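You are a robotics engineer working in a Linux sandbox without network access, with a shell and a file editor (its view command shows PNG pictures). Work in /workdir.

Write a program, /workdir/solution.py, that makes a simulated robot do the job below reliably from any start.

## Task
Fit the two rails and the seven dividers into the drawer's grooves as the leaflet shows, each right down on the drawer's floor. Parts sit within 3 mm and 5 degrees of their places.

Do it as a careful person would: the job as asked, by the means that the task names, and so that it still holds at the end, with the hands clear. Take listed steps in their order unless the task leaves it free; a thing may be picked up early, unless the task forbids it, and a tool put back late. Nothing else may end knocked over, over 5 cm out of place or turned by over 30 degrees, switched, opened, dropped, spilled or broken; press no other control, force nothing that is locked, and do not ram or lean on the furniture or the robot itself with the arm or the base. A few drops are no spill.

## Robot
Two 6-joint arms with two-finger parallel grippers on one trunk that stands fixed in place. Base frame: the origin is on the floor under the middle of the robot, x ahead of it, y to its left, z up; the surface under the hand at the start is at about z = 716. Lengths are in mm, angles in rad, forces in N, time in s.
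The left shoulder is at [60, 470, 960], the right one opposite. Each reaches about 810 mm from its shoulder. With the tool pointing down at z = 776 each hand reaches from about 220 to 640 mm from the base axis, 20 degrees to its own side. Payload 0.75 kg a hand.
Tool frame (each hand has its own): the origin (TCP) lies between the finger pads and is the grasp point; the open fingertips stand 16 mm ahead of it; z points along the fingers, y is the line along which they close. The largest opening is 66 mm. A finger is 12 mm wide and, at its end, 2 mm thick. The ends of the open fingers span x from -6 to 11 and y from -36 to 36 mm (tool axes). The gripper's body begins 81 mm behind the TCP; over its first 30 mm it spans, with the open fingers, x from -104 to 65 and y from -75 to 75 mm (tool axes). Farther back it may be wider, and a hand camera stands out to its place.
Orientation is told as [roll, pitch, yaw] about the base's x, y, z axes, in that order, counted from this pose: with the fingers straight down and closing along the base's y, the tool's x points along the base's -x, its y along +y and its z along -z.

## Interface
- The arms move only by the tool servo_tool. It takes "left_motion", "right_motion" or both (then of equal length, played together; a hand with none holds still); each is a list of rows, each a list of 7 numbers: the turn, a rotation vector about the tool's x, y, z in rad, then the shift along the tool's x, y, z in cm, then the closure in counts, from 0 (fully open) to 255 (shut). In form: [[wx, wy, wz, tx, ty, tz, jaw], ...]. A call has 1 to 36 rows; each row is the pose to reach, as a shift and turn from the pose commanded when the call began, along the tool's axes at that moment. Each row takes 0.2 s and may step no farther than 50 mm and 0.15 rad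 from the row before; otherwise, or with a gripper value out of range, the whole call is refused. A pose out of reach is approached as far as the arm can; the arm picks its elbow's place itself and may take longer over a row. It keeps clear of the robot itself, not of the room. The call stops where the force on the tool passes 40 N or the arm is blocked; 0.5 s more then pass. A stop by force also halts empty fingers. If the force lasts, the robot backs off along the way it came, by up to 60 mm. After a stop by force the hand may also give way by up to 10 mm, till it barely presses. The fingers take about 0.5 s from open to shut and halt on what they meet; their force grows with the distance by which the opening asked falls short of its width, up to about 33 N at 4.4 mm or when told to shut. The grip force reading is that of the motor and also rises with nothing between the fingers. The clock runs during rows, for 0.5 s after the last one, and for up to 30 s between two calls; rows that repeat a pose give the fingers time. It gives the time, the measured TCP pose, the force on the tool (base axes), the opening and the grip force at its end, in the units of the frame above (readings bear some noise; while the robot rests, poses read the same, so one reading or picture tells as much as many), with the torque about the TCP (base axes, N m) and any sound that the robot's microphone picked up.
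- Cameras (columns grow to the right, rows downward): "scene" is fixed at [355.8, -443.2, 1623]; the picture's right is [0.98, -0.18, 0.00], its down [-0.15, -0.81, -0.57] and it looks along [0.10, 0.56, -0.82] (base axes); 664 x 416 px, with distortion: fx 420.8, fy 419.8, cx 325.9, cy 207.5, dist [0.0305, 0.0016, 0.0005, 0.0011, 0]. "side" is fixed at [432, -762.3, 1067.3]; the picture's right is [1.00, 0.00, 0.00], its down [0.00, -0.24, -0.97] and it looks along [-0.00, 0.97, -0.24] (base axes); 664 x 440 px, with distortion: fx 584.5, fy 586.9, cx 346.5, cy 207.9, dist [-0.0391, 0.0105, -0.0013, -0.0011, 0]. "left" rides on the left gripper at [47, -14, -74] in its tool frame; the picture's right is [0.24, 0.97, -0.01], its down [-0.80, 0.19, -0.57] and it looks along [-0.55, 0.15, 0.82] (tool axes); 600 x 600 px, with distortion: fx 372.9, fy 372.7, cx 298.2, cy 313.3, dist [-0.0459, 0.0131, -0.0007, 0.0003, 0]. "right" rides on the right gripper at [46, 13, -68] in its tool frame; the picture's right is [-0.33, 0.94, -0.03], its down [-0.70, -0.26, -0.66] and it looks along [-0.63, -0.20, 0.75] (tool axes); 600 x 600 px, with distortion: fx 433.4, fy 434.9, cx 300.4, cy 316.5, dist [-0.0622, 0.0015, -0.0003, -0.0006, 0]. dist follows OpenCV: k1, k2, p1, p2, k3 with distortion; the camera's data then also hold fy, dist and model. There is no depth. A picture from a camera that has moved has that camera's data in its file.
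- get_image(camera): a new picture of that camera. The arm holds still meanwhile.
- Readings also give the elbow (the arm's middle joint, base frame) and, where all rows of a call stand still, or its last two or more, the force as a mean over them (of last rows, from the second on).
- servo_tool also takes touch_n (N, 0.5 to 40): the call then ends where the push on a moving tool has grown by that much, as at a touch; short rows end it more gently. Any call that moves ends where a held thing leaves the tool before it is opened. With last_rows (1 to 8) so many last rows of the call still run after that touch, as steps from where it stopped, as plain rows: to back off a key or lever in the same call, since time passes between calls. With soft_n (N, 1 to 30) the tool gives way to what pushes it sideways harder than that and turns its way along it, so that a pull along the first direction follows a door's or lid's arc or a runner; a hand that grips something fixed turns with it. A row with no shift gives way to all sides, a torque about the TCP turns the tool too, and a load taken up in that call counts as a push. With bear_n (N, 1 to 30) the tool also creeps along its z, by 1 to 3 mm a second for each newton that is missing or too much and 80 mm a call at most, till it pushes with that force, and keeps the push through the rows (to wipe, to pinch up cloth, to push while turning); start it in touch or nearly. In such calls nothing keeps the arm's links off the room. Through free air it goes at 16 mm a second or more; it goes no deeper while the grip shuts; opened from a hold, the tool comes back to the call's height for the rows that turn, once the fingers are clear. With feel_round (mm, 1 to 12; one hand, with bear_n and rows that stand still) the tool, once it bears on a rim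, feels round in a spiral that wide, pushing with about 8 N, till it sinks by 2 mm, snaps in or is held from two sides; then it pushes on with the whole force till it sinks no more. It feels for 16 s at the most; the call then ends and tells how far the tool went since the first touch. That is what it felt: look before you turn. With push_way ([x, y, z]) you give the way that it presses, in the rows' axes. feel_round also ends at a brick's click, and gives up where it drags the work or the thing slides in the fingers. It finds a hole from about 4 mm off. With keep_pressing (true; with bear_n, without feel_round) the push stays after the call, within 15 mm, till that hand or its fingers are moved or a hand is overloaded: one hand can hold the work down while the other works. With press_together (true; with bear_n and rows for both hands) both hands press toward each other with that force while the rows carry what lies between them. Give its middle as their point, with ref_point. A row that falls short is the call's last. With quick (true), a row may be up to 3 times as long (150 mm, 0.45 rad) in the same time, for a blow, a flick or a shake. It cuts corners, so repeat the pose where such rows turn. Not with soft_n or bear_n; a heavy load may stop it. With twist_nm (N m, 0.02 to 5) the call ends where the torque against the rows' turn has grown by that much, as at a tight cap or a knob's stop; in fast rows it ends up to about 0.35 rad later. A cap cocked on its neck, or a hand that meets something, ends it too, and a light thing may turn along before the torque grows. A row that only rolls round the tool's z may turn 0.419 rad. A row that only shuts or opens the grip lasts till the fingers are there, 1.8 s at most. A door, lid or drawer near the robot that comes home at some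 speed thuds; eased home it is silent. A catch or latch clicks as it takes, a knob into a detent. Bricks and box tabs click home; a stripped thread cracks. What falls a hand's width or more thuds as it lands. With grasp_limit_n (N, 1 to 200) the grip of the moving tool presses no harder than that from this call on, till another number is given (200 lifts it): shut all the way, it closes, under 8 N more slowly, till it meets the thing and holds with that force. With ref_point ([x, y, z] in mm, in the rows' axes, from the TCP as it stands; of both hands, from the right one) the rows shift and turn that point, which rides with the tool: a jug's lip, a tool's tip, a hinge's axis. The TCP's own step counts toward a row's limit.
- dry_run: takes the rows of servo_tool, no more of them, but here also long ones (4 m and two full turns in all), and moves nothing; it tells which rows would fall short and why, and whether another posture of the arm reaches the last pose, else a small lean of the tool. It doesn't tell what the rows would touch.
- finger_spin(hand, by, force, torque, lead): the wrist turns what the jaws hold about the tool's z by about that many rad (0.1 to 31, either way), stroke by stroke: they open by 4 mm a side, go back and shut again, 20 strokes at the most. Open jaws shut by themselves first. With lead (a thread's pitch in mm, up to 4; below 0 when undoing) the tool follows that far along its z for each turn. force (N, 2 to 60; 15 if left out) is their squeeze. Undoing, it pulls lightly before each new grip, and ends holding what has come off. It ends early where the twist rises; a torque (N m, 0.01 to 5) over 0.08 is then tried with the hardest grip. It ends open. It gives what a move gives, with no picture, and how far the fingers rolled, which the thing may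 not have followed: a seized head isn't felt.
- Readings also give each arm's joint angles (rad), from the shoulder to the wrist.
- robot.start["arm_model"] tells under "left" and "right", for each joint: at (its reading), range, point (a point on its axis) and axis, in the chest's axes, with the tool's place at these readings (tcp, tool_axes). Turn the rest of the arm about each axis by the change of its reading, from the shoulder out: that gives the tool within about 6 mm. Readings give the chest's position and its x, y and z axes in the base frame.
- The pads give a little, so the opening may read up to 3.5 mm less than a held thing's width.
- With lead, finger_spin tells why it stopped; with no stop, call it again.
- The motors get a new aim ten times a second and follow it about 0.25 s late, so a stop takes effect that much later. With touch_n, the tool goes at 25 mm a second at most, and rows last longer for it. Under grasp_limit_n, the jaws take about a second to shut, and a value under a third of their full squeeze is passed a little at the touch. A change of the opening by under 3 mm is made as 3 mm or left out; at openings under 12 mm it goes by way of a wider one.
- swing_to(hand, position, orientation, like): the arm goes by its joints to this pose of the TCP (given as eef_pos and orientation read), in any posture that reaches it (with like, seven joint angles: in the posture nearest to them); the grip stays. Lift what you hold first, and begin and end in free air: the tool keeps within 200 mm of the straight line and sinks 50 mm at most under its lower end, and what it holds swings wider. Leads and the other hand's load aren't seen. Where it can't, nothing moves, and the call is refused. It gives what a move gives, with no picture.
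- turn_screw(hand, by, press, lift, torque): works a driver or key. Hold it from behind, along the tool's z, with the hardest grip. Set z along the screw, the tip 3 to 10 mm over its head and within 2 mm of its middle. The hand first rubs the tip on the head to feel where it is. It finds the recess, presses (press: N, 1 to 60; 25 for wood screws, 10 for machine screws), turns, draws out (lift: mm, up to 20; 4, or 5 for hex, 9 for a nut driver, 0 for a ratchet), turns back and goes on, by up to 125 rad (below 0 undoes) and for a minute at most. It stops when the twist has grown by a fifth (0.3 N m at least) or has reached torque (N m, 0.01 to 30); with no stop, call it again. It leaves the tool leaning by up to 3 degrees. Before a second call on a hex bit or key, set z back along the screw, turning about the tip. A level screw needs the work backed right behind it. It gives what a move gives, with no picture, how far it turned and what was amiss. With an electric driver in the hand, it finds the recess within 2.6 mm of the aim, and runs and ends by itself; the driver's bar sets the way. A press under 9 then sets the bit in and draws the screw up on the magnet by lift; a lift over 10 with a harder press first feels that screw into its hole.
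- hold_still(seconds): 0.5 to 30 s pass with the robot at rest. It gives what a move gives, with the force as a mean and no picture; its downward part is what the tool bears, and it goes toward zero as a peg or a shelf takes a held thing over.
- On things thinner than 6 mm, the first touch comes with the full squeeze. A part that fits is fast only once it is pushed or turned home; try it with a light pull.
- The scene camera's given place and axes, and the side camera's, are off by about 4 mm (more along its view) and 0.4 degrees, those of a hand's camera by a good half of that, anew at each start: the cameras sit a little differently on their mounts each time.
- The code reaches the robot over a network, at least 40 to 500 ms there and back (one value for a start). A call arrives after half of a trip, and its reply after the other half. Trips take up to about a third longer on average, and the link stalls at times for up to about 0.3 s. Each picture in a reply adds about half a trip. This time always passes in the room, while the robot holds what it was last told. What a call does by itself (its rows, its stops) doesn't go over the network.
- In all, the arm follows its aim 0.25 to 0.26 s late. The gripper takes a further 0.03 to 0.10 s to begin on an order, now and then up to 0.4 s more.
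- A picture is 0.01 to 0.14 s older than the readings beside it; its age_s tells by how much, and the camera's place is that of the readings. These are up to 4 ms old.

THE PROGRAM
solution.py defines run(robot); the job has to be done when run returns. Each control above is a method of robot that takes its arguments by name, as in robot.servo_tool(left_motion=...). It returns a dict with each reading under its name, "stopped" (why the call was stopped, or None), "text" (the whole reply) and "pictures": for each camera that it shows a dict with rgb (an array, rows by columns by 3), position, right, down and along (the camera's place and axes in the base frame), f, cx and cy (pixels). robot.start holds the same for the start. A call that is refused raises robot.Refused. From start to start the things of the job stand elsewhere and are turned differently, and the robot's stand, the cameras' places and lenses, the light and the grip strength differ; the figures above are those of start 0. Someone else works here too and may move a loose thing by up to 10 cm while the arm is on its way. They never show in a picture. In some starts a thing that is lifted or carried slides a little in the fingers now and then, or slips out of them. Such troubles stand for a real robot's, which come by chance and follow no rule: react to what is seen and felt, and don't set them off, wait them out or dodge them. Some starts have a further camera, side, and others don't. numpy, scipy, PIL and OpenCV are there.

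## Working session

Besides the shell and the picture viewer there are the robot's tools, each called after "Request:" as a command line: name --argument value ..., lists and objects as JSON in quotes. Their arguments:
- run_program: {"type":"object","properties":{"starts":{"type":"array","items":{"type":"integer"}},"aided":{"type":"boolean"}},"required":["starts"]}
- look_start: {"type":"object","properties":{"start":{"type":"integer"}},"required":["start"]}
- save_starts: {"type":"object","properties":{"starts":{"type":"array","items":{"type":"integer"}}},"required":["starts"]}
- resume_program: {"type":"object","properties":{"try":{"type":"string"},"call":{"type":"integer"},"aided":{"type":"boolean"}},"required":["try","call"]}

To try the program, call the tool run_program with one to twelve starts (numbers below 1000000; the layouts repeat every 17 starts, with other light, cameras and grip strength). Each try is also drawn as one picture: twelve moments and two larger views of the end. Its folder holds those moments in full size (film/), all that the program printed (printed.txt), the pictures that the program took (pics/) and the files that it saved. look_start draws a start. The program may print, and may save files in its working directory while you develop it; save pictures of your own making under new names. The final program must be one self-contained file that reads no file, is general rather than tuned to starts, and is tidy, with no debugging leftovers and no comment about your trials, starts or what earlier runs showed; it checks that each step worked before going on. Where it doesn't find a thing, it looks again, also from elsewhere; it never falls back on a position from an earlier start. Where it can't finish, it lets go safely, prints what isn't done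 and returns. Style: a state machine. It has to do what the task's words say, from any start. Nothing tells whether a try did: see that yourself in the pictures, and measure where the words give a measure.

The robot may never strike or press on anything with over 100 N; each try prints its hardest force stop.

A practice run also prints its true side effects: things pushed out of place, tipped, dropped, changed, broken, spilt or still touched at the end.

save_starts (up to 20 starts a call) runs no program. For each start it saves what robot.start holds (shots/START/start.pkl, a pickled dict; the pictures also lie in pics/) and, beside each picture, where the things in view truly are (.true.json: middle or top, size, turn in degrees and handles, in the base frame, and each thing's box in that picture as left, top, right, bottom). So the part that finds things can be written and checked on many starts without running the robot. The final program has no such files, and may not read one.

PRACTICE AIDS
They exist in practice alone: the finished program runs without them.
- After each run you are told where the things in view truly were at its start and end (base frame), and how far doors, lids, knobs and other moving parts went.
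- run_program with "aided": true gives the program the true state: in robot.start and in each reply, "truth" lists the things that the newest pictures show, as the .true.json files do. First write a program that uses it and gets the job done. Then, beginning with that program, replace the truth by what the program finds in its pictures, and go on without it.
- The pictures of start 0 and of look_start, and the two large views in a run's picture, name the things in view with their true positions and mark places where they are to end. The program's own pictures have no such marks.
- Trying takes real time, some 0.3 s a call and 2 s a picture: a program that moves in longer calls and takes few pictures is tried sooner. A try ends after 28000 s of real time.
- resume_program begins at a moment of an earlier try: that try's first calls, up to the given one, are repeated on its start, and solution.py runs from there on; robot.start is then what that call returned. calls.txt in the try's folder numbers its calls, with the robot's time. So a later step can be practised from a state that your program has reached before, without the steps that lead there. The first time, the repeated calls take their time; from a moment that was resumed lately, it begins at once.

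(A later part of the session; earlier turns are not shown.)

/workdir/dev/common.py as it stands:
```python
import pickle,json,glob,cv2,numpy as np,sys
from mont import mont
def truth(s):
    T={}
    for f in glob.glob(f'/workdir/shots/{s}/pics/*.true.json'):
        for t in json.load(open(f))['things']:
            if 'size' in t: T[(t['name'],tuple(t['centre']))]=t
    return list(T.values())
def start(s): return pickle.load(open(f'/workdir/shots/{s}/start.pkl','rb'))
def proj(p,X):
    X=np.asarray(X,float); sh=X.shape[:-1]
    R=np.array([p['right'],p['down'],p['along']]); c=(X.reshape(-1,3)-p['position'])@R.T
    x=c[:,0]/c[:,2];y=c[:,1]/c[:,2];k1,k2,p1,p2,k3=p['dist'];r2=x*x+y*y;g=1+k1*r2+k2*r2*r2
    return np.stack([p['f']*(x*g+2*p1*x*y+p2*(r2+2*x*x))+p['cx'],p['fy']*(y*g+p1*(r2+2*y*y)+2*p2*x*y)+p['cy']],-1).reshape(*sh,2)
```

```bash
cd /workdir && cat src/4_world.py
```

```text
# ------------------------------------------------------------------------------------------ world

class Slot:
    """A place that the leaflet gives to a part."""

    def __init__(self, world, kind, lane, groove):
        self.world, self.kind, self.lane, self.groove, self.part = world, kind, lane, groove, None

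    def __str__(self):
        return f"rail {self.lane + 1}" if self.kind == "rail" else f"{self.kind} divider in groove {self.groove}"

    @property
    def mouths(self):
        """Where its two grooves end at the top, in the drawer's frame; the one to enter first leads."""
        scale = self.world.scale.value
        if self.kind == "rail":
            return scale * np.array([(RAIL_X[self.lane], side * HALF_LENGTH, WALL_TOP) for side in (-1, 1)])
        y = PITCH * (3 - self.groove)
        ends = [(RAIL_X[lane] - side * RAIL_CORE, y, FLOOR + HEIGHT) if lane in (0, 1) else (side * HALF_WIDTH, y, WALL_TOP)
                for side, lane in ((-1, self.lane - 1), (1, self.lane))]
        return scale * np.array(sorted(ends, key=lambda end: -end[2]))

    @property
    def rims(self):
        """The heights of the mouths above the drawer's floor."""
        return self.mouths[:, 2] - FLOOR * self.world.scale.value

    @property
    def place(self):
        a, b = self.mouths
        middle = (*(a + b)[:2] / 2, (FLOOR + HEIGHT / 2) * self.world.scale.value)
        return self.world.drawer.place @ pose(middle, (0, 0, np.arctan2(b[1] - a[1], b[0] - a[0])))

    def feet(self, place):
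        """How far the two lower corners of a part at this place are from where they belong."""
        length, _, height = self.world.size(self.kind)
        ends = np.array([(-length, 0, -height), (length, 0, -height)]) / 2
        return apply(inverse(self.place) @ place, ends) - ends

    def stance(self, heights, shift=0.0, sideways=(0, 0)):
        """The pose of a part that has its lower corners so high, and so far along and beside the slot."""
        length, _, height = self.world.size(self.kind)
        turn = np.array([0, heights[0] - heights[1], sideways[1] - sideways[0]]) / length
        return self.place @ pose((shift, np.mean(sideways), np.mean(heights) - height / 2), turn) @ pose((0, 0, height / 2))


class World:
    """What is known of the robot and the things, and how pictures add to it."""

    SEEN = {"drawer": 0.41, "rail": 0.33, "long": 0.35, "medium": 0.35, "short": 0.35}

    def __init__(self, robot):
        self.robot, self.belief = robot, Belief()
        self.scale = Scale(self.belief)
        self.arms = [Arm(robot, side, self.belief) for side in ("left", "right")]
        self.fixed_cameras = [Camera(self.belief, name, robot.start["pictures"][name])
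                              for name in ("scene", "side") if name in robot.start["pictures"]]
        self.drawer = Body(self.belief, "drawer", drawer_shape())
        self.parts = [Body(self.belief, kind, SHAPES[kind]) for kind, _, _ in LEAFLET]
        self.slots = [Slot(self, *step) for step in LEAFLET]
        for arm in self.arms:
            self.sight_fingers(arm)

    def other(self, arm):
        return self.arms[arm is self.arms[0]]

    def size(self, kind):
        return self.scale.value * np.array(SIZES[kind])

    def bodies(self, but=None):
        return [body for body in (self.drawer, *self.parts) if body.known and body is not but]

    def loose_parts(self):
        return [part for part in self.parts if all(slot.part is not part for slot in self.slots)]

    def obstacles(self, but=None, more=()):
        """The things, the room and the robot's fixed parts; more are further poses with boxes."""
        items = [(body.place, body.shape.bulk * self.scale.value, 0) for body in self.bodies(but)]
        items += [(place, boxes, 10) for place, boxes in more]
        deck, mast = [(-240, -610, 700), (DECK_FRONT, 610, DECK_TOP)], [(-250, -50, 800), (-150, 50, 1800)]
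        bases = [(arm.shoulder - (100, 100, 130), arm.shoulder + (100, 100, -75)) for arm in self.arms]
        items.append((pose(), [deck, mast, *bases], 1))
        if self.drawer.known:
            table, riser = [(-900, -1200, -300), (900, 1200, -BOARD[2])], [(172, -245, -15), (380, 245, 60)]
            leaflet = self.drawer.place @ pose((176, 0, 57), (0, -0.94, 0))
            ys = apply(self.drawer.place, corners(np.negative(BOARD), BOARD))[:, 1]
            room = [[(260, -900, 0), (900, min(ys.min() - 70, -480), 1300)], [(260, max(ys.max() + 70, 480), 0), (900, 900, 1300)]]
            items += [(self.drawer.place, [table, riser], 0), (leaflet, [[(0, -240, -80), (335, 240, 0)]], 12),
                      (pose(), room, 0)]
        else:
            items.append((pose(), [[(DECK_FRONT, -900, 0), (1200, 900, 880)], [(500, -900, 0), (1200, 900, 1100)]], 0))
        return obstacles_from(items)

    def view(self, eye, place):
        result = inverse(eye) @ place
        result[:3, 3] /= self.scale.value
        return result

    def screens(self, eye, but=None):
        return [(self.view(eye, body.place), body.shape.solids) for body in self.bodies(but)]

    def look(self, camera):
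        data = self.robot.get_image(camera=camera.name)["pictures"][camera.name]
        if camera.parent:
            camera.parent.note_place(stated_place(data) @ inverse(camera.mount))
        clouds = []
        for arm in self.arms:
            fingers, links = arm.clouds(arm.joints, arm.opening)
            clouds += fingers if arm is camera.parent else fingers + links
        return Picture(camera, data["rgb"], camera.covered_by(clouds))

    def sight_fingers(self, arm):
        """Measures how a hand's camera sits by the open fingers in its first picture."""
        def predict():
            slope = np.zeros((6, Belief.SIZE))
            slope[:, arm.camera.span] = -adjoint(arm.camera.local)
            return inverse(arm.camera.local), slope

        rgb = self.robot.start["pictures"][arm.side]["rgb"]
        view, slope = predict()
        fit = Picture(arm.camera, rgb, np.zeros(rgb.shape[:2], bool)).match(
            fingers_shape(arm.opening), view, slope @ self.belief.covariance @ slope.T)
        if fit and fit.merit > 0.6:
            self.belief.fuse(predict, fit)
            arm.camera.loosen((0.4, 0.4, 0.6, 0.002, 0.002, 0.001))
        log('FINGERS', fit.merit, twist(inverse(arm.camera.mount) @ arm.camera.local) * (1, 1, 1, 1e3, 1e3, 1e3))  #dbg

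    def predict(self, camera, body):
        """The body's expected view, and the derivative of its twist by the state."""
        view = self.view(camera.place, body.place)
        slope = adjoint(inverse(body.place)) @ (body.slope() - camera.slope())
        slope[:3] /= self.scale.value
        slope[:3, self.scale.span.start] = inverse(view)[:3, 3]
        return view, slope

    def match(self, picture, body):
        view, slope = self.predict(picture.camera, body)
        return picture.match(body.shape, view, slope @ self.belief.covariance @ slope.T,
                             self.screens(picture.camera.place, body))

    def locate(self, picture, body):
        """Measures a body in the newest picture: True if it is there, False if not, None if out of sight."""
        fit = self.match(picture, body)
        if fit is None:
            return None
        view, slope = self.predict(picture.camera, body); d = twist(inverse(view) @ fit.view)  #dbg
        log('  see', picture.camera.name, body.kind, 'n', fit.count, 'sup', fit.support, 'chi', (fit.support - fit.merit) / .003, d * (1, 1, 1, 1e3, 1e3, 1e3))  #dbg
        spy(self, picture, body, fit)  #dbg
        if fit.merit < self.SEEN[body.kind]:
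            return False
        self.belief.fuse(lambda: self.predict(picture.camera, body), fit)
        picture.place = picture.camera.place
        rec('see', cam=picture.camera.name, kind=body.kind, view=self.view(picture.place, body.place), place=body.place, eye=picture.place, scale=self.scale.value, parent=type(body.parent).__name__, others=[(b.kind, self.view(picture.place, b.place)) for b in self.bodies(body)], arms=[(a.joints, a.opening, a.camera.local) for a in self.arms], sup=fit.support, n=fit.count)  #dbg
        return True

    def find_drawer(self):
        """Searches every camera's picture for the drawer's rim, and takes the place where most of it fits."""
        def evidence(find):
            self.drawer.put(None, raised(find[1], -WALL_TOP), (25, 25, 9, 3e-4, 3e-4, 0.06))
            fit = self.match(find[0], self.drawer)
            return fit.count * (fit.merit - self.SEEN["drawer"]) if fit else -np.inf

        plane, rim = pose((460, 0, TABLE_ABOUT + BOARD[2] + WALL_TOP)), (2 * HALF_WIDTH + WALL, 2 * HALF_LENGTH + WALL)
        pictures = [self.look(camera) for camera in (self.fixed_cameras[0], *(arm.camera for arm in self.arms))]
        finds = [(picture, place) for picture in pictures
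                 for place in itertools.islice(rectangles([picture], plane, 380, rim, 5, np.arange(-0.7, 0.7, 0.03)), 4)]
        best = max(finds, key=evidence, default=None)
        self.drawer.known = bool(best and evidence(best) > 60 and self.locate(best[0], self.drawer))
        for picture in pictures:
            if self.drawer.known and picture is not best[0]:
                self.locate(picture, self.drawer)
        return self.drawer.known

    def weigh(self, pictures, kind, place):
        """Shifts a supposed part on its support till it fits the pictures best: evidence, support and pose."""
        sights = []
        for picture in pictures:
            view = self.view(picture.place, place)
            outline = picture.outline(SHAPES[kind], view, self.screens(picture.place), 4.0)
            if len(outline.points) > 5:
                sights.append((picture, outline, view))
        if len(sights) < 2:
            return 0, 0, place
        best, length = np.zeros(6), sum(outline.step.sum() for _, outline, _ in sights)
        for blur in (3.0, 2.0, 1.4):
            trials = best + RANDOM.normal(size=(150, 6)) * (4, 1.5, 0, 0, 0, 3 / SIZES[kind][0]) * blur ** 2 / 9
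            shown = sum(picture.support(outline, view, trials, blur) @ outline.step for picture, outline, view in sights)
            best = trials[shown.argmax()]
        return shown.max() - 0.25 * length, shown.max() / length, twisted(place, best)

    def find_standing(self, pictures, parts, ground, reach):
        """Searches the pictures for these parts, standing on the plane ground."""
        scale, finds = self.scale.value, []
        for kind in sorted({part.kind for part in parts}):
            length, thickness, height = self.size(kind)
            cell, step = (2.5, 0.015) if kind == "rail" else (1.5, 0.04)
            tops = rectangles(pictures, raised(ground, height), reach, (length, thickness), cell, np.arange(0, np.pi, step))
            for top in itertools.islice(tops, 18):
                finds.append((*self.weigh(pictures, kind, raised(top, -height / 2)), kind))
        for evidence, support, place, kind in sorted(finds, key=lambda find: -find[0]):
            part = next((part for part in parts if part.kind == kind and not part.known), None)
            half = self.size(kind) / 2 * (0.9, 0.9, 0.5)
            free = gaps_to(self.obstacles(), apply(place, lattice(corners(-half, half), 4))).min() > 0
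            if support > .33 and (free or part): log('  cand', kind, evidence, support, place[:3, 3], twist(place)[5], 'free' if free else '', 'TAKEN' if part and free and support > self.SEEN[kind] else '')  #dbg
            if part and free and support > self.SEEN[kind]:
                self.rest(part, place, (1.5, 1, 0.2, 0.003, 0.001, 2 / SIZES[kind][0]))

    def rest(self, part, place, spread):
        part.put(self.drawer, inverse(self.drawer.place) @ place, spread)
        part.known = True
```

```bash
cd /workdir && cat src/5_plan.py
```

```text
# --------------------------------------------------------------------------------------- planning

Leg = namedtuple("Leg", "cost arm part grasp source_turn target target_turn gap")
Option = namedtuple("Option", "cost turn gap")

DOWN = pose(turn=(0, np.pi, 0))
JAW_ROOM = 8.0                  # how much wider than a part the jaws open among the others
HAND_OVER_COST = 1.5
STAGES = [pose((70, y, DECK_TOP), (0, 0, np.pi / 2 + yaw)) for yaw in (0, -0.55, 0.55) for y in (0, -130, 130)]


def lift_for(kind):
    """How far above its place a part is clear of what stands around."""
    return 105.0 if kind == "rail" else 72.0


class Planner:
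    """Chooses grasps, routes and viewpoints."""

    def __init__(self, world):
        self.world = world

    def grasps(self, kind):
        """Costs and tool poses on a part, the cheapest first: by its faces, from above, leaning along it."""
        length, _, height = self.world.size(kind)
        offsets = (-30, -18, 20, 30) if kind == "rail" else np.linspace(-1, 1, 5) * (length / 2 - 13)
        result = []
        for lean, offset, depth in itertools.product(np.arange(-0.48, 1.15, 0.08), offsets, (26, 20, 15)):
            tool = pose((offset, 0, height / 2 - depth), (0, -lean, 0)) @ DOWN @ pose(-Arm.FINGERTIP)
            result.append((1.5 * lean ** 2 + 3 * (offset / length) ** 2 + 0.003 * (26 - depth) ** 2, tool))
        return sorted(result, key=lambda grasp: grasp[0])

    def option(self, arm, kind, place, grasp, obstacles, gaps):
        """The best way round to have a part in this grasp at a place, or the least of gaps above it."""
        best = Option(np.inf, None, 0)
        opening = self.world.size(kind)[1] + JAW_ROOM
        for turn in HALF_TURNS:
            tool = place @ turn @ grasp
            above = arm.reach(raised(tool, lift_for(kind)), slack=0.06)
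            if above is None or arm.clearance(above, OPEN, obstacles) < 5:
                continue
            for gap in gaps:
                joints = arm.reach(raised(tool, gap), slack=0.06)
                room = -1 if joints is None else arm.clearance(joints, opening, obstacles)
                if room > 0:
                    spare = np.minimum(np.minimum(joints, above) - Arm.LOWEST, Arm.HIGHEST - np.maximum(joints, above))
                    cost = (0.3 * np.exp(-spare / 0.15) + 0.2 * np.exp(-spare / 0.03)).sum()
                    cost += 0.8 * np.exp(-room / 2.5) + 0.15 * np.sqrt(gap)
                    best = min(best, Option(cost, turn, gap), key=lambda option: option.cost)
                    break
        return best

    def next_leg(self, slot, parts):
        """The first leg of the best way of one of the parts into the slot, straight or by the deck."""
        world, kind, grasps = self.world, slot.kind, self.grasps(slot.kind)

        def options(place, part=None, gaps=(0,)):
            obstacles = world.obstacles(part)
            return lru_cache(None)(lambda arm, number: self.option(arm, kind, place, grasps[number][1], obstacles, gaps))

        def improve(best, part, takes, target, gives, extra=0.0):
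            for (number, (cost, grasp)), arm in itertools.product(enumerate(grasps), world.arms):
                if extra + cost < best.cost and extra + cost + gives(arm, number).cost < best.cost:
                    take, give = takes(arm, number), gives(arm, number)
                    leg = Leg(extra + cost + take.cost + give.cost, arm, part, grasp, take.turn, target, give.turn, give.gap)
                    best = min(best, leg, key=lambda leg: leg.cost)
            return best

        best = nothing = Leg(np.inf, *[None] * 7)
        fits = options(slot.place, gaps=range(0, 37, 4))
        sources = [(part, options(part.place, part)) for part in parts]
        for source in sources:
            best = improve(best, *source, None, fits)
        for stage in STAGES if best.cost > HAND_OVER_COST else ():
            stage = raised(stage, world.size(kind)[2] / 2)
            there = options(stage)
            onward = improve(nothing, None, there, None, fits, HAND_OVER_COST).cost
            for source in sources:
                best = improve(best, *source, stage, there, onward)
        return None if best is nothing else best

    def route(self, arm, goal):
        """Joint angles to go through that keep the arm and its load clear of everything, or None."""
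        world, other, start = self.world, self.world.other(arm), arm.joints
        obstacles, cargo = world.obstacles(arm.held, other.boxes(other.joints)), None
        if arm.held:
            half = world.size(arm.held.kind) / 2
            cargo = apply(arm.held.local, lattice(corners(-half, half), 12))

        def room(joints):
            return arm.clearance(joints, arm.opening, obstacles, cargo)

        def clear(a, b):
            for joints in np.linspace(b, a, int(np.abs(b - a) @ (24, 24, 16, 8, 8, 6)) + 1, endpoint=False):
                spot = arm.tool(joints)[:3, 3]
                if room(joints) < min(20, *(least - 2 + 0.2 * np.linalg.norm(spot - end) for end, least in ends)):
                    return False
            return True

        if room(goal) < min(15, arm.clearance(goal, arm.opening, world.obstacles(arm.held), cargo)):
            return None
        ends = [(arm.tool(joints)[:3, 3], room(joints)) for joints in (start, goal)]
        if clear(start, goal):
            return [goal]
        for attempt in range(80):
            detours = (0, -0.1 * (attempt % 4 + 1), 0, 0, 0, 0) + RANDOM.normal(size=(2, 6)) * 0.02 * (attempt // 4)
            first, second = np.clip((start, goal) + detours, Arm.LOWEST, Arm.HIGHEST)
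            if clear(start, first) and clear(goal, second) and clear(first, second):
                return [first, second, goal]
        return None

    def viewpoint(self, arm, points, distances, liking, more=(), weights=None):
        """Joint angles from which the arm's camera sees the points well, and which of them it sees.

        liking rates joint angles with the camera's pose; more are further poses with boxes in the way.
        """
        world, camera, target = self.world, arm.camera, np.average(points, 0, weights)
        hidden = camera.covered_by(arm.clouds(arm.joints, OPEN)[0])
        screens = [(inverse(body.place), body.shape.bulk * world.scale.value) for body in world.bodies()
                   if body.parent not in world.arms] + [(inverse(place), boxes) for place, boxes in more]
        bearing = pose(turn=(0, 0, np.arctan2(*(target - arm.shoulder)[1::-1])))
        choices = [arm.joints]
        for _ in range(3000):
            sideways, outward, roll, right, down = RANDOM.uniform((-.6, -1.2, -1.8, -.25, -.6), (.6, .4, 1.8, .25, .1))
            tool = bearing @ pose(turn=(sideways, outward, 0)) @ pose(turn=(0, 0, roll)) @ DOWN
            spot = unit(np.array([right, down, 1])) * RANDOM.uniform(*distances)
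            joints = arm.reach(pose(target - apply(tool @ camera.local, spot)) @ tool, slack=-0.05)
            choices += [] if joints is None else [joints]
            if len(choices) > 400:
                break
        rated = []
        for joints in choices:
            eye = arm.tool(joints) @ camera.local
            shown = camera.shows(apply(inverse(eye), points), hidden)
            for back, boxes in screens:
                shown[shown] = ~screened(apply(back, eye[:3, 3]), apply(back, points[shown]), boxes)
            rated.append((np.average(shown, weights=weights) + liking(joints, eye), joints, shown))
        obstacles = world.obstacles(more=more)
        doubt = np.sqrt(np.trace((lambda slope: slope @ world.belief.covariance @ slope.T)(
            (adjoint(inverse(arm.place)) @ arm.slope())[:3])))
        for rating, joints, shown in sorted(rated, key=lambda entry: -entry[0]):
            if arm.clearance(joints, OPEN, obstacles) > 22 + 1.5 * doubt:
                log('  viewpoint', arm.side, rating, shown.mean(), joints, 'doubt', doubt)  #dbg
                return joints, shown
        raise Hindered(f"the {arm.side} camera has no clear viewpoint")
```

```bash
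cd /workdir && cat src/6_job.py; cat dev/hook.py; cat build
```

```text
# -------------------------------------------------------------------------------------------- job

GROOVE_MIDDLE = 1.0             # how far along its slot a part is shifted to have its corner amid the groove


class Job:
    """The state machine. Each state is a method that does one step, checks it and returns the next."""

    def __init__(self, robot):
        self.world = World(robot)
        self.planner = Planner(self.world)
        self.slot = self.leg = None
        self.visits = Counter()

    def run(self):
        state = self.find_drawer
        while state:
            log('STATE', state.__name__, self.slot)  #dbg
            self.visits[state, self.slot] += 1
            if self.visits[state, self.slot] > 6 and state != self.finish:
                state = self.finish
            try:
                state = state()
            except Dropped:
                log('DROPPED')  #dbg
                self.leg.arm.held = None
                self.leg.part.known = False; self.world.look(self.world.fixed_cameras[0]); self.world.look(self.leg.arm.camera); self.leg.arm.grip(OPEN)  #dbg
                state = self.finish
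            except Hindered as reason:
                print(reason)
                log('HINDERED', reason)  #dbg
                state = None if state == self.finish else self.finish

    # helpers

    def travel(self, arm, joints):
        if joints is None:
            raise Hindered(f"the {arm.side} arm does not reach")
        route = self.planner.route(arm, joints)
        if route is None:
            self.park(self.world.other(arm))
            route = self.planner.route(arm, joints)
        if route is None:
            raise Hindered(f"the {arm.side} arm has no clear route")
        if np.abs(joints - arm.joints).max() > 0.003:
            arm.drive(route, 30 if arm.held else 40)

    def park(self, arm):
        route = self.planner.route(arm, arm.solve(pose((290, 0.72 * arm.shoulder[1], 1000)) @ DOWN))
        if route:
            arm.drive(route, 40)

    def regard(self, part, arms):
        """Measures the drawer, the fitted rails and the part with these arms' cameras; whether it showed."""
        world, seen = self.world, False
        marks = [slot.part for slot in world.slots if slot.kind == "rail" and slot.part not in (None, part)]
        for arm in arms:
            picture = world.look(arm.camera)
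            for body in (world.drawer, *marks):
                world.locate(picture, body)
            seen = world.locate(picture, part) or seen
        return seen

    def holding(self, place):
        """The tool's pose that has the held part at this place."""
        return place @ inverse(self.leg.part.local)

    def watch_held(self, slide):
        """Measures the held part with both cameras, allowing for that many mm of sliding in the fingers."""
        arm, part = self.leg.arm, self.leg.part
        part.loosen(np.array([1, 0.03, 1, 0.002, 0.02, 0.001]) * slide)
        seen = self.regard(part, (self.world.other(arm), arm))
        log(' feet', self.slot.feet(part.place).ravel(), 'over rims', self.slot.feet(part.place)[:, 2] - self.slot.rims, 'in hand', twist(self.leg.target_turn @ self.leg.grasp @ part.local) * (1, 1, 1, 1e3, 1e3, 1e3), seen)  #dbg
        return seen

    # states

    def find_drawer(self):
        world = self.world
        if world.find_drawer():
            return self.calibrate
        for arm in world.arms:
            self.park(arm)
        return self.find_drawer

    def calibrate(self):
        """Each hand looks at the drawer from many sides, which tells the errors of its arm and camera."""
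        world = self.world
        for arm in world.arms:
            self.park(world.other(arm))
            visited, sightings = [arm.joints], 0

            def novelty(joints, _):
                unlike = np.linalg.norm(np.minimum(np.abs(visited - joints) * (2, 1.5, 1, 1, 1, 0.6), 0.8), axis=1).min()
                return unlike - 0.25 * np.abs(joints - visited[-1]).max() ** 2

            while sightings < 7 and len(visited) < sightings + 6:
                top = np.array([HALF_WIDTH, HALF_LENGTH, WALL_TOP + 3])
                rim = apply(world.drawer.place, lattice(corners(top * (-1, -1, 1), top), 60))
                self.travel(arm, self.planner.viewpoint(arm, rim, (200, 380), novelty)[0])
                visited.append(arm.joints)
                sightings += bool(world.locate(world.look(arm.camera), world.drawer))
            log('CAL', arm.side, arm.errors[:2].ravel() * 1e3, twist(inverse(arm.camera.mount) @ arm.camera.local) * (1, 1, 1, 1e3, 1e3, 1e3), 'drawer', twist(world.drawer.place), 'scale', world.scale.value * 100)  #dbg
            if sightings < 5:
                return self.find_drawer
        return self.plan

    def plan(self):
        world = self.world
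        self.slot = next((slot for slot in world.slots if not slot.part), None)
        if not self.slot:
            return self.finish
        parts = [part for part in world.loose_parts() if part.kind == self.slot.kind and part.known]
        if not parts:
            return self.survey
        on_deck = [part for part in parts if part.place[2, 3] > DECK_TOP]
        self.leg = self.planner.next_leg(self.slot, on_deck or parts)
        if self.leg: log('LEG', self.slot, self.leg.arm.side, self.leg.cost, 'grasp', twist(self.leg.grasp @ pose(Arm.FINGERTIP) @ DOWN), 'from', self.leg.part.place[:3, 3], 'to', 'slot' if self.leg.target is None else self.leg.target[:3, 3], 'gap', self.leg.gap)  #dbg
        return self.approach if self.leg else self.survey

    def survey(self):
        """Looks over the end of the board where parts of the wanted kind stand."""
        world, rails = self.world, self.slot.kind == "rail"
        parts = [part for part in world.loose_parts() if (part.kind == "rail") == rails]
        ground = world.drawer.place @ pose((0, 300 if rails else -300, 0))
        arm = min(world.arms, key=lambda arm: np.linalg.norm(arm.shoulder - ground[:3, 3]))
        for part in parts:
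            part.known = False
        zone = apply(ground, lattice(corners((-150, -120, HEIGHT), (150, 120, HEIGHT)), 30))
        crowd = [(ground, np.array([[(-200, -180, 0), (200, 180, HEIGHT - 1)]]))]
        pictures, wanted = [], np.ones(len(zone))

        def liking(_, eye):
            apart = min((np.linalg.norm(eye[:3, 3] - picture.place[:3, 3]) for picture in pictures), default=0)
            return 0.6 * unit(eye[:3, 3] - ground[:3, 3])[2] + min(apart, 100) / 300

        for _ in range(4 if rails else 5):
            joints, shown = self.planner.viewpoint(arm, zone, (200, 310), liking, crowd, wanted)
            self.travel(arm, joints)
            pictures.append(world.look(arm.camera))
            world.locate(pictures[-1], world.drawer)
            wanted[shown] *= 0.4
        world.find_standing(pictures, parts, ground, 260)
        return self.plan

    def approach(self):
        """Brings the open hand over the part and finds it there anew."""
        arm, part, leg = self.leg.arm, self.leg.part, self.leg
        self.travel(arm, arm.reach(raised(part.place @ leg.source_turn @ leg.grasp, lift_for(part.kind)), 0.1))
        part.loosen((1.5, 1.5, 0, 0, 0, 2 / SIZES[part.kind][0]))
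        return self.pick if self.regard(part, [arm]) else self.survey

    def pick(self):
        arm, part, leg = self.leg.arm, self.leg.part, self.leg
        thickness = self.world.size(part.kind)[1]

        def grasp(height=0):
            return raised(part.place @ leg.source_turn @ leg.grasp, height)

        arm.grip(thickness + JAW_ROOM)
        arm.settle(grasp(36), 2.0)
        if not self.regard(part, [arm]):
            log('UNSEEN before pick')  #dbg
            self.withdraw(40)
            return self.survey
        arm.glide(grasp(28), grasp(), pace=8)
        log(' grasp miss', twist(inverse(grasp()) @ arm.place) * (1, 1, 1, 1e3, 1e3, 1e3))  #dbg
        arm.grip(0)
        log(' width', arm.opening)  #dbg
        if not thickness - 4 < arm.opening < thickness + 2:
            self.let_go()
            return self.survey
        # The jaws centre the part between them and leave it as it stood within their plane.
        shift = twist(leg.grasp @ inverse(arm.place) @ part.place @ leg.source_turn) * (1, 0, 1, 0, 1, 0)
        part.put(arm, twisted(inverse(leg.grasp), shift) @ leg.target_turn, (0.7, 0.4, 0.7, 0.015, 0.01, 0.01))
        arm.held = part
        arm.glide(raised(arm.place, lift_for(part.kind)))
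        return self.carry if leg.target is None else self.set_down

    def set_down(self):
        """Stands the part on the robot's deck for the next grasp."""
        arm, part, target = self.leg.arm, self.leg.part, self.leg.target
        self.travel(arm, arm.reach(self.holding(raised(target, 40)), 0.1))
        part.loosen((2, 0, 2, 0, 0.04, 0))
        self.regard(part, [arm])
        log(' in hand', twist(self.leg.target_turn @ self.leg.grasp @ part.local) * (1, 1, 1, 1e3, 1e3, 1e3))  #dbg
        arm.settle(self.holding(raised(target, 6)), 1.0)
        arm.glide(self.holding(raised(target, -3)), pace=3, free=False)
        log(' set down', twist(inverse(target) @ part.place) * (1, 1, 1, 1e3, 1e3, 1e3))  #dbg
        part.put(None, twisted(target, twist(inverse(target) @ part.place) * (1, 1, 0, 0, 0, 1)),
                 (1.5, 1.5, 0.7, 0.003, 0.001, 0.02))
        self.let_go()
        self.regard(part, [arm])
        return self.plan

    def let_go(self):
        arm, part = self.leg.arm, self.leg.part
        arm.held = None
        arm.grip(self.world.size(part.kind)[1] + JAW_ROOM)
        self.withdraw(65)

    def withdraw(self, height):
        arm = self.leg.arm
        arm.glide(raised(arm.place, height))
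        arm.grip(OPEN)

    def carry(self):
        """Takes the part over its slot and brings the other hand's camera to watch."""
        world, slot, arm, part = self.world, self.slot, self.leg.arm, self.leg.part
        watcher, (length, _, height) = world.other(arm), world.size(part.kind)
        self.travel(arm, arm.reach(self.holding(raised(slot.place, lift_for(part.kind))), 0.1))
        entry = slot.stance(slot.rims)
        faces = apply(entry, lattice(corners((-length / 2, 0, 4 - height / 2), (length / 2, 0, height / 2)), 25))
        sweep = [item for place in (entry, raised(slot.place, self.leg.gap), part.place)
                 for item in arm.boxes(arm.solve(self.holding(place)))[1:]]

        def liking(joints, eye):
            offset = apply(inverse(entry), eye[:3, 3])
            _, facing, steep = np.abs(unit(offset))
            staying = 0.12 * (np.abs(joints - watcher.joints).max() < 0.003)
            return 0.6 * min(facing, 0.75) + min(steep, 0.55) - np.linalg.norm(offset) / 700 + staying

        self.travel(watcher, self.planner.viewpoint(watcher, faces, (170, 400), liking, sweep)[0])
        return self.align if self.watch_held(3) else self.carry

    def entry_heights(self):
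        """Heights of the part's lower corners: over the slot, with the leading one in, and with both in."""
        rims = self.slot.rims
        stagger = 12 if self.slot.kind == "rail" else max(rims[0] - rims[1], 8)
        over = rims + (3, 3 + stagger)
        return over, over - stagger, rims[1] + 3 - stagger - np.array([min(over[1] - over[0], 3.5), 0])

    def align(self):
        """Brings the part's leading corner just over the middle of its groove."""
        slot, arm, part = self.slot, self.leg.arm, self.leg.part
        over = self.entry_heights()[0]
        arm.glide(self.holding(slot.stance(over + 8, GROOVE_MIDDLE)), self.holding(slot.stance(over + 2, GROOVE_MIDDLE)))
        self.watch_held(0.5)
        for _ in range(3):
            miss = slot.feet(part.place)[0] - slot.feet(slot.stance(over, GROOVE_MIDDLE))[0]
            log(' miss', miss)  #dbg
            if np.abs(miss[:2]).max() < 0.7:
                break
            arm.glide(self.holding(slot.stance(over, GROOVE_MIDDLE)))
            over = over - 0.5
        return self.enter

    def work_in(self, end, heights, shift):
        """Lowers the part to these heights, and sways that end if it catches; whether it is in its groove."""
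        slot, arm, part = self.slot, self.leg.arm, self.leg.part
        for sway in (0, 2, 3.5):
            sides = np.outer((1, -1, 1, -1, 0), (sway * (1 - end), sway))
            arm.glide(*(self.holding(slot.stance(heights - sway, shift * (1 + sway / 3), side)) for side in sides),
                      pace=3, free=False)
            self.world.drawer.loosen((0.1, 0.1, 0, 0, 0, 0.0003))
            if self.watch_held(0.5) and slot.feet(part.place)[end, 2] < heights[end] + 1.8:
                log('IN', slot.kind, end, sway)  #dbg
                return True
        log('MISSED', slot.kind, end)  #dbg
        return False

    def enter(self):
        """Sets the leading end into its groove, slides it to the groove's bottom, and sets the other end in."""
        slot, arm, part = self.slot, self.leg.arm, self.leg.part
        over, one_in, both_in = self.entry_heights()
        if self.work_in(0, one_in, GROOVE_MIDDLE):
            arm.glide(self.holding(slot.stance(one_in, -2.0)), pace=3, free=False)
            log(' slid', slot.feet(part.place).ravel())  #dbg
            if self.work_in(1, both_in, -2.0):
                return self.lower
        arm.glide(raised(arm.place, (over + 5 - slot.feet(part.place)[:, 2]).max()), pace=5, free=False)
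        return self.align if self.watch_held(3) else self.carry

    def lower(self):
        """Slides the part down its grooves, and rocks it if it sticks."""
        slot, arm, part, gap = self.slot, self.leg.arm, self.leg.part, self.leg.gap
        length = SIZES[part.kind][0]
        arm.glide(self.holding(raised(slot.place, slot.feet(part.place)[:, 2].min() - 3)),
                  self.holding(raised(slot.place, gap or -3)), pace=5, free=False)
        for push in (6, 12, 20):
            seen, height = self.watch_held(0.7), slot.feet(part.place)[:, 2].max()
            if seen and height < (gap + 4 if gap else 1.5):
                break
            log('ROCK', slot.kind, push)  #dbg
            arm.glide(*(self.holding(raised(slot.place, max(height, gap) - push) @ pose(turn=(0, slant, 0)))
                        for slant in (0.025, -0.025, 0.02, -0.02, 0)),
                      self.holding(raised(slot.place, gap or -push)), pace=4, free=False)
        arm.glide(arm.place, free=False)
        self.world.rest(part, raised(slot.place, gap / 3), (0.4, 0.3, 2 + gap / 2, 0.008, 0.01, 0.4 / length))
        self.let_go()
        return self.check

    def check(self):
        arm, part = self.leg.arm, self.leg.part
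        seen = self.regard(part, (self.world.other(arm), arm))
        log('SEATED', self.slot, self.slot.feet(part.place).ravel(), seen)  #dbg
        self.slot.part = part
        return self.plan

    def finish(self):
        for arm in self.world.arms:
            self.park(arm)
        missing = [str(slot) for slot in self.world.slots if not slot.part]
        print("Not done: " + ", ".join(missing) if missing else "All parts are fitted.")


def run(robot):
    Job(robot).run()


# ---- development recorder
import pickle as _pk, time as _tm, traceback as _tb
_REC = []; _CALLS = []; _LOG = []; _NOW = [0.0]
np.set_printoptions(precision=2, suppress=True, linewidth=200)
def log(*a):
    _LOG.append(f'[{len(_CALLS)} {_NOW[0]:.0f}s] ' + ' '.join(f'{x:.2f}' if isinstance(x, (float, np.floating)) else str(x) for x in a))
def rec(tag, **k): _REC.append((tag, len(_CALLS), k))
def spy(*a, **k): pass
class _Tap:
    def __init__(s, r): s._r = r; s.start = r.start; s.Refused = r.Refused
    def __getattr__(s, n):
        def f(**k):
            try: o = getattr(s._r, n)(**k)
            except s._r.Refused as e:
                _CALLS.append((n, k, str(e))); log('REFUSED', n, e); raise
            c = dict(o); c['pictures'] = {m: dict(p, rgb=None) for m, p in (o.get('pictures') or {}).items()}
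            _CALLS.append((n, k, c)); _NOW[0] = o.get('time', _NOW[0])
            odd = [l for l in o.get('text', '').split('\n') if l and not l.startswith(('time', 'left_', 'right_', 'chest', 'left joints', 'right joints'))]
            if n != 'get_image' and (odd or o.get('stopped')): log('TEXT', n, o.get('stopped'), odd)
            return o
        return f
_run = run
def run(robot):
    t = _tm.time()
    try: _run(_Tap(robot))
    except BaseException: log(_tb.format_exc()); print(_tb.format_exc()[-400:])
    log('real', _tm.time() - t, 'cpu', _tm.process_time())
    open('log.txt', 'w').write('\n'.join(_LOG) + '\n'); _pk.dump(_REC, open('rec.pkl', 'wb'))
    for c in _CALLS:
        if isinstance(c[2], dict):
            for p in c[2]['pictures'].values(): p['rgb'] = None
    _pk.dump((robot.start, _CALLS), open('calls.pkl', 'wb'))
#!/bin/bash
cd /workdir
if [ "$1" = final ]; then cat src/[0-9]_*.py | grep -v '#dbg' > solution.py; else cat src/[0-9]_*.py dev/hook.py > solution.py; fi
cat src/[0-9]_*.py dev/hook.py > dev/sol.py; ./py -m py_compile solution.py && wc -l solution.py
```

```bash
cd /workdir && cat dev/sm.py dev/ov.py dev/ed.py; cat py mockall; ls runs | tail -20; ls runs/010_start9; df -h /workdir | tail -1
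```

```text
"summary of logs: ./py dev/sm.py 10"
import sys,glob,re,collections,numpy as np
C=collections.Counter(); S=collections.defaultdict(list)
for d in sorted(sum([glob.glob(f'runs/{a.zfill(3)}_*') for a in sys.argv[1:]],[])):
    L=open(d+'/log.txt').read().split('\n'); ev=[]
    for l in L:
        m=re.match(r'\[(\d+) \d+s\] +(\w+) ?(.*)',l)
        if not m: continue
        n,k,r=m.groups()
        if k=='IN': C[r]+=1
        elif k=='see': w=r.split(); S[w[1]].append(float(w[5])-.003*float(w[7]))
        elif k=='SEATED':
            f=np.array(re.search(r'\[(.*)\]',r)[1].split(),float)
            if max(abs(f[2]),abs(f[5]))>1.5 or not r.endswith('True'): ev.append(f'{n}:SEAT({f[2]:.1f},{f[5]:.1f},{r.split()[-1]})')
        elif k=='feet' and not r.endswith('True'): ev.append(f'{n}:blind')
        elif k.isupper() and k not in('STATE','LEG','CAL','FINGERS') or k=='Traceback': ev.append(f'{n}:{k} {r[:40]}')
    print(d[5:],L[-2],'|','; '.join(ev)[:900])
print(sorted(C.items()))
for k,v in S.items(): print(k,np.histogram(v,np.arange(0,1.01,.05))[0])
from common import *
import sol
from sol import *
class Fake:
    def __init__(s,st): s.start=st
def rundir(r): return glob.glob(f'/workdir/runs/{r.split("_")[0].zfill(3)}_start{r.split("_")[1]}')[0]
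class Run:
    def __init__(s,r):
        s.d=rundir(r); s.st,s.C=pickle.load(open(s.d+'/calls.pkl','rb')); s.R=pickle.load(open(s.d+'/rec.pkl','rb')); s.w=World(Fake(s.st))
        s.cams={c.name:c for c in s.w.fixed_cameras+[a.camera for a in s.w.arms]}; s.sees=[(n,k) for t,n,k in s.R if t=='see']
        num=lambda f:int(f.split('/')[-1].split('_')[0]); s.files=dict(zip([i+1 for i,c in enumerate(s.C) if c[0]=='get_image'],sorted([f for f in glob.glob(s.d+'/pics/*.png') if num(f)],key=num)))
    def rgb(s,n): return cv2.imread(s.files[n])[:,:,::-1]
    def pic(s,n,k):
        cam=s.cams[k['cam']]; cam.parent=None; cam.local=k['eye']; cl=[]
        for a,(q,o,_) in zip(s.w.arms,k['arms']):
            f,l=a.clouds(q,o); cl+=f if a.side==cam.name else f+l
        return Picture(cam,s.rgb(n),cam.covered_by(cl))
    def shape(s,kind): return s.w.drawer.shape if kind=='drawer' else SHAPES[kind]
    def screens(s,k): return [(v,s.shape(kd).solids) for kd,v in k['others']]
def crop(p,shape,view,screens,label='',size=500,lines=True,box=None):
    o=p.outline(shape,view,screens,1.); uv=p.trace(o,view)[0]
    c=(uv.min(0)+uv.max(0))/2; r=max(np.ptp(uv,axis=0).max()/2+15,40)
    if box: c=p.camera.project(apply(view,box[:3])); r=box[3]
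    z=size/(2*r); M=np.array([[z,0,size/2-z*c[0]],[0,z,size/2-z*c[1]]])
    im=cv2.warpAffine((255*(p.rgb[:,:,::-1]/255)**.7).astype(np.uint8),M,(size,size),flags=cv2.INTER_CUBIC)
    if lines:
        for pts,col in((p.pixels,(255,0,0)),(uv,(0,255,0))):
            e=np.rint(pts*z+M[:,2]).astype(int); e=e[((e>=0)&(e<size)).all(1)]; im[e[:,1],e[:,0]]=col
    cv2.putText(im,label,(4,18),0,.55,(0,0,255),2); return im
if __name__=='__main__':
    ims=[]
    for a in sys.argv[1:]:
        if '_' in a: r=Run(a); continue
        n,*rest=a.split(':'); n=int(n); ks=[k for m,k in r.sees if m==n and rest and k['kind'].startswith(rest[0])]
        if not ks: im=cv2.resize((255*(r.rgb(n)[:,:,::-1]/255)**.7).astype(np.uint8),(500,500),interpolation=cv2.INTER_AREA); cv2.putText(im,a,(4,18),0,.55,(0,0,255),2); ims.append(im); continue
        k=ks[-1]; ims.append(crop(r.pic(n,k),r.shape(k['kind']),k['view'],r.screens(k),f'{a} {k["cam"]} {k["sup"]:.2f}',box=eval(rest[1]) if rest[1:] else None,lines=not rest[2:]))
    mont(ims,3 if len(ims)!=4 else 2,'view/a.png',1 if len(ims)<=6 else .8)
import glob
def sub(a,b):
    hits=[f for f in glob.glob('/workdir/src/*.py') if a in open(f).read()]
    assert len(hits)==1 and open(hits[0]).read().count(a)==1,(hits,a)
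    s=open(hits[0]).read(); open(hits[0],'w').write(s.replace(a,b))
def between(a,z,b):
    "replace from a up to (not including) z"
    hits=[f for f in glob.glob('/workdir/src/*.py') if a in open(f).read()]
    assert len(hits)==1 and open(hits[0]).read().count(a)==1,(hits,a)
    s=open(hits[0]).read(); i=s.index(a); j=s.index(z,i+len(a)); open(hits[0],'w').write(s[:i]+b+s[j:])
#!/bin/bash
export OMP_NUM_THREADS=1 OPENBLAS_NUM_THREADS=1 PYTHONPATH=/workdir/dev:$PYTHONPATH
cd /workdir; exec python "$@"
#!/bin/bash
cd /workdir; (./py dev/mock.py 0 1 2 3 4 5 6 7 8 > /tmp/m0.txt 2>&1 &  ./py dev/mock.py 9 10 11 12 13 14 15 16 > /tmp/m1.txt 2>&1; wait); cat /tmp/m0.txt /tmp/m1.txt | cut -c1-220
003_start0
004_start9
005_start14
005_start2
005_start5
005_start9
006_start0
006_start9
007_start3
007_start9
008_start0
008_start9
009_start0
009_start9
010_start0
010_start10
010_start13
010_start14
010_start3
010_start9
calls.pkl
calls.txt
film
film.png
log.txt
pics
printed.txt
rec.pkl
solution.py
/dev/vda        252G  3.8G   78G   5% /
```

```bash
cd /workdir && awk -F'[][ ]' '$2>=355 && $2<=392' runs/010_start9/log.txt | cut -c1-210 | grep -v "viewpoint"
```

```text
[355 763s]   see left drawer n 983 sup 0.57 chi 0.28 [ 0.04  0.05  0.02  0.08 -0.13 -0.05]
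[355 763s]   see left rail n 346 sup 0.42 chi 3.98 [-0.09  0.14  0.   -0.02  0.05  0.05]
[355 763s]   see left rail n 753 sup 0.66 chi 4.84 [ 0.12  0.01 -0.01  0.43  0.18 -0.28]
[355 763s]   see left short n 129 sup 0.59 chi 3.24 [-0.01 -0.07 -0.63 -0.26 16.22  0.47]
[356 763s]   see right drawer n 381 sup 0.78 chi 0.57 [ 0.   -0.26 -0.21 -0.75 -0.06  0.29]
[356 763s]   see right rail n 407 sup 0.78 chi 7.99 [-0.34 -0.29 -0.38 -0.45  0.43 -1.3 ]
[356 763s]   see right rail n 592 sup 0.52 chi 1.32 [ 0.01  0.04  0.03  0.07 -0.07 -0.14]
[356 763s]   see right short n 222 sup 0.61 chi 2.79 [-0.29  0.01 -0.04 -0.15 -2.22  1.22]
[356 763s]  feet [-0.1   0.23 38.05 -0.18 -0.06 40.97] over rims [-8.24 -5.32] in hand [ -1.42  -0.36   2.58   1.09 -13.1   -3.74] True
[356 763s] IN short 1 2
[356 763s] STATE lower short divider in groove 5
[358 767s]   see left drawer n 909 sup 0.57 chi 1.18 [ 0.12  0.03  0.01  0.12 -0.12  0.26]
[358 767s]   see left rail n 312 sup 0.44 chi 4.01 [-0.07  0.12 -0.01  0.04  0.07 -0.11]
[358 767s]   see left rail n 742 sup 0.64 chi 3.13 [-0.02 -0.04 -0.01  0.1   0.04 -0.28]
[358 767s]   see left short n 75 sup 0.47 chi 1.37 [ 0.84 -0.21 -0.32 -0.47 -7.38 -0.35]
[359 767s]   see right drawer n 61 sup 0.66 chi 0.81 [ 0.17 -0.12  0.26 -0.11 -0.34  0.07]
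[359 767s]   see right rail n 113 sup 0.70 chi 4.88 [-0.01 -0.82  0.24 -1.92 -0.77 -0.32]
[359 767s]   see right rail n 836 sup 0.74 chi 12.01 [ 0.2   0.16  0.23  0.5   0.25 -2.91]
[359 767s]   see right short n 140 sup 0.70 chi 0.06 [-0.    0.01  0.01  0.03  0.07  0.16]
[359 767s]  feet [ 0.86 -0.63  0.32  0.86 -0.57  0.81] over rims [-45.97 -45.47] in hand [ -0.46  -0.36   2.82   0.95 -21.33  -3.85] True
[363 776s] STATE check short divider in groove 5
[364 776s]   see left drawer n 1070 sup 0.59 chi 0.78 [ 0.09  0.04  0.02  0.09 -0.13  0.16]
[364 776s]   see left rail n 340 sup 0.50 chi 7.97 [-0.09  0.16 -0.02  0.05  0.1  -0.18]
[364 776s]   see left rail n 733 sup 0.64 chi 1.26 [-0.02 -0.02 -0.01  0.15  0.02 -0.09]
[364 776s]   see left short n 157 sup 0.62 chi 3.05 [  0.38  -0.12   0.93 -10.83   1.97  -1.36]
[365 776s]   see right drawer n 1607 sup 0.74 chi 2.74 [-0.44  0.71  0.59  2.01  0.77  1.89]
[365 776s]   see right rail n 695 sup 0.75 chi 5.58 [-0.08  0.07 -0.24 -1.07  0.84  0.69]
[365 776s]   see right rail n 413 sup 0.72 chi 1.74 [ 0.01  0.05  0.04 -0.02  0.05 -0.03]
[365 776s]   see right short n 437 sup 0.61 chi 18.63 [-0.69 -0.6  -0.42  7.08 -4.58  0.99]
[365 776s] SEATED short divider in groove 5 [-0.24 -0.76  0.44 -0.24 -0.78  0.59] True
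[365 776s] STATE plan short divider in groove 5
[365 776s] LEG medium divider in groove 2 right 1.58 grasp [ 0.    0.   -2.86  0.    0.08  0.  ] from [ 318.46 -293.51  755.1 ] to [ 70.     0.   856.14] gap 0
[365 776s] STATE approach medium divider in groove 2
[367 782s]   see right drawer n 247 sup 0.93 chi 4.32 [ 1.02 -0.28 -0.32  0.58  2.11 -5.36]
[367 782s]   see right medium n 439 sup 0.47 chi 0.12 [-0.64 -0.08  0.03  0.    0.02 -6.46]
[367 782s] STATE pick medium divider in groove 2
[370 787s]   see right drawer n 63 sup 0.86 chi 9.53 [ 0.91  1.25  1.13  2.96 -0.99 -1.8 ]
[370 787s]   see right medium n 320 sup 0.12 chi 3.00 [-0.81 -0.59 -0.46 -0.93  2.05  3.27]
[370 787s] UNSEEN before pick
[372 792s] STATE survey medium divider in groove 2
[374 795s]   see right drawer n 673 sup 0.77 chi 21.88 [-1.6  -0.22  0.95  0.43  1.67 -1.44]
[376 801s]   see right drawer n 1062 sup 0.78 chi 13.95 [-0.82  0.58  1.09  3.01  3.3  -4.29]
[378 807s]   see right drawer n 506 sup 0.81 chi 11.23 [-1.72  0.58  0.47  0.72  0.99  0.78]
[380 811s]   see right drawer n 895 sup 0.75 chi 7.42 [ 0.19  0.81  1.85  2.56 -0.84 -0.83]
[382 817s]   see right drawer n 1555 sup 0.78 chi 11.18 [ 0.09 -1.11 -0.81 -0.41  3.03 -5.03]
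[382 817s]   cand medium 773.95 0.59 [ 317.63 -293.47  755.67] 0.07 free TAKEN
[382 817s]   cand medium 556.66 0.60 [ 321.6  -344.23  755.74] -3.07 free TAKEN
[382 817s] STATE plan medium divider in groove 2
[382 817s] LEG medium divider in groove 2 right 1.58 grasp [ 0.    0.   -2.85  0.    0.08  0.  ] from [ 317.63 -293.47  755.67] to [ 70.     0.   856.15] gap 0
[382 817s] STATE approach medium divider in groove 2
[384 825s]   see right drawer n 251 sup 0.96 chi 0.83 [ 1.06 -0.17  0.21  0.23 -0.56 -2.38]
[384 825s]   see right medium n 450 sup 0.49 chi 0.31 [-1.21 -0.02  0.02 -0.02  0.02  3.93]
[384 825s] STATE pick medium divider in groove 2
[387 830s]   see right drawer n 63 sup 0.84 chi 4.47 [ 0.65  0.84  0.79  2.04 -0.71 -1.25]
[387 830s]   see right medium n 396 sup 0.22 chi 4.68 [-0.71 -0.55 -0.43 -2.41  1.75  1.57]
[387 830s] UNSEEN before pick
[389 834s] STATE survey medium divider in groove 2
[391 838s]   see right drawer n 530 sup 0.75 chi 9.64 [-1.34  0.72  1.23  1.78  0.01  1.15]
```

```bash
cd /workdir && rm -f view/a.png; ./py dev/ov.py 010_9 367:m 370 387 010_10 386 403 010_13 311 2>&1 | tail -3; ls view/a.png
```

```text
view/a.png
```

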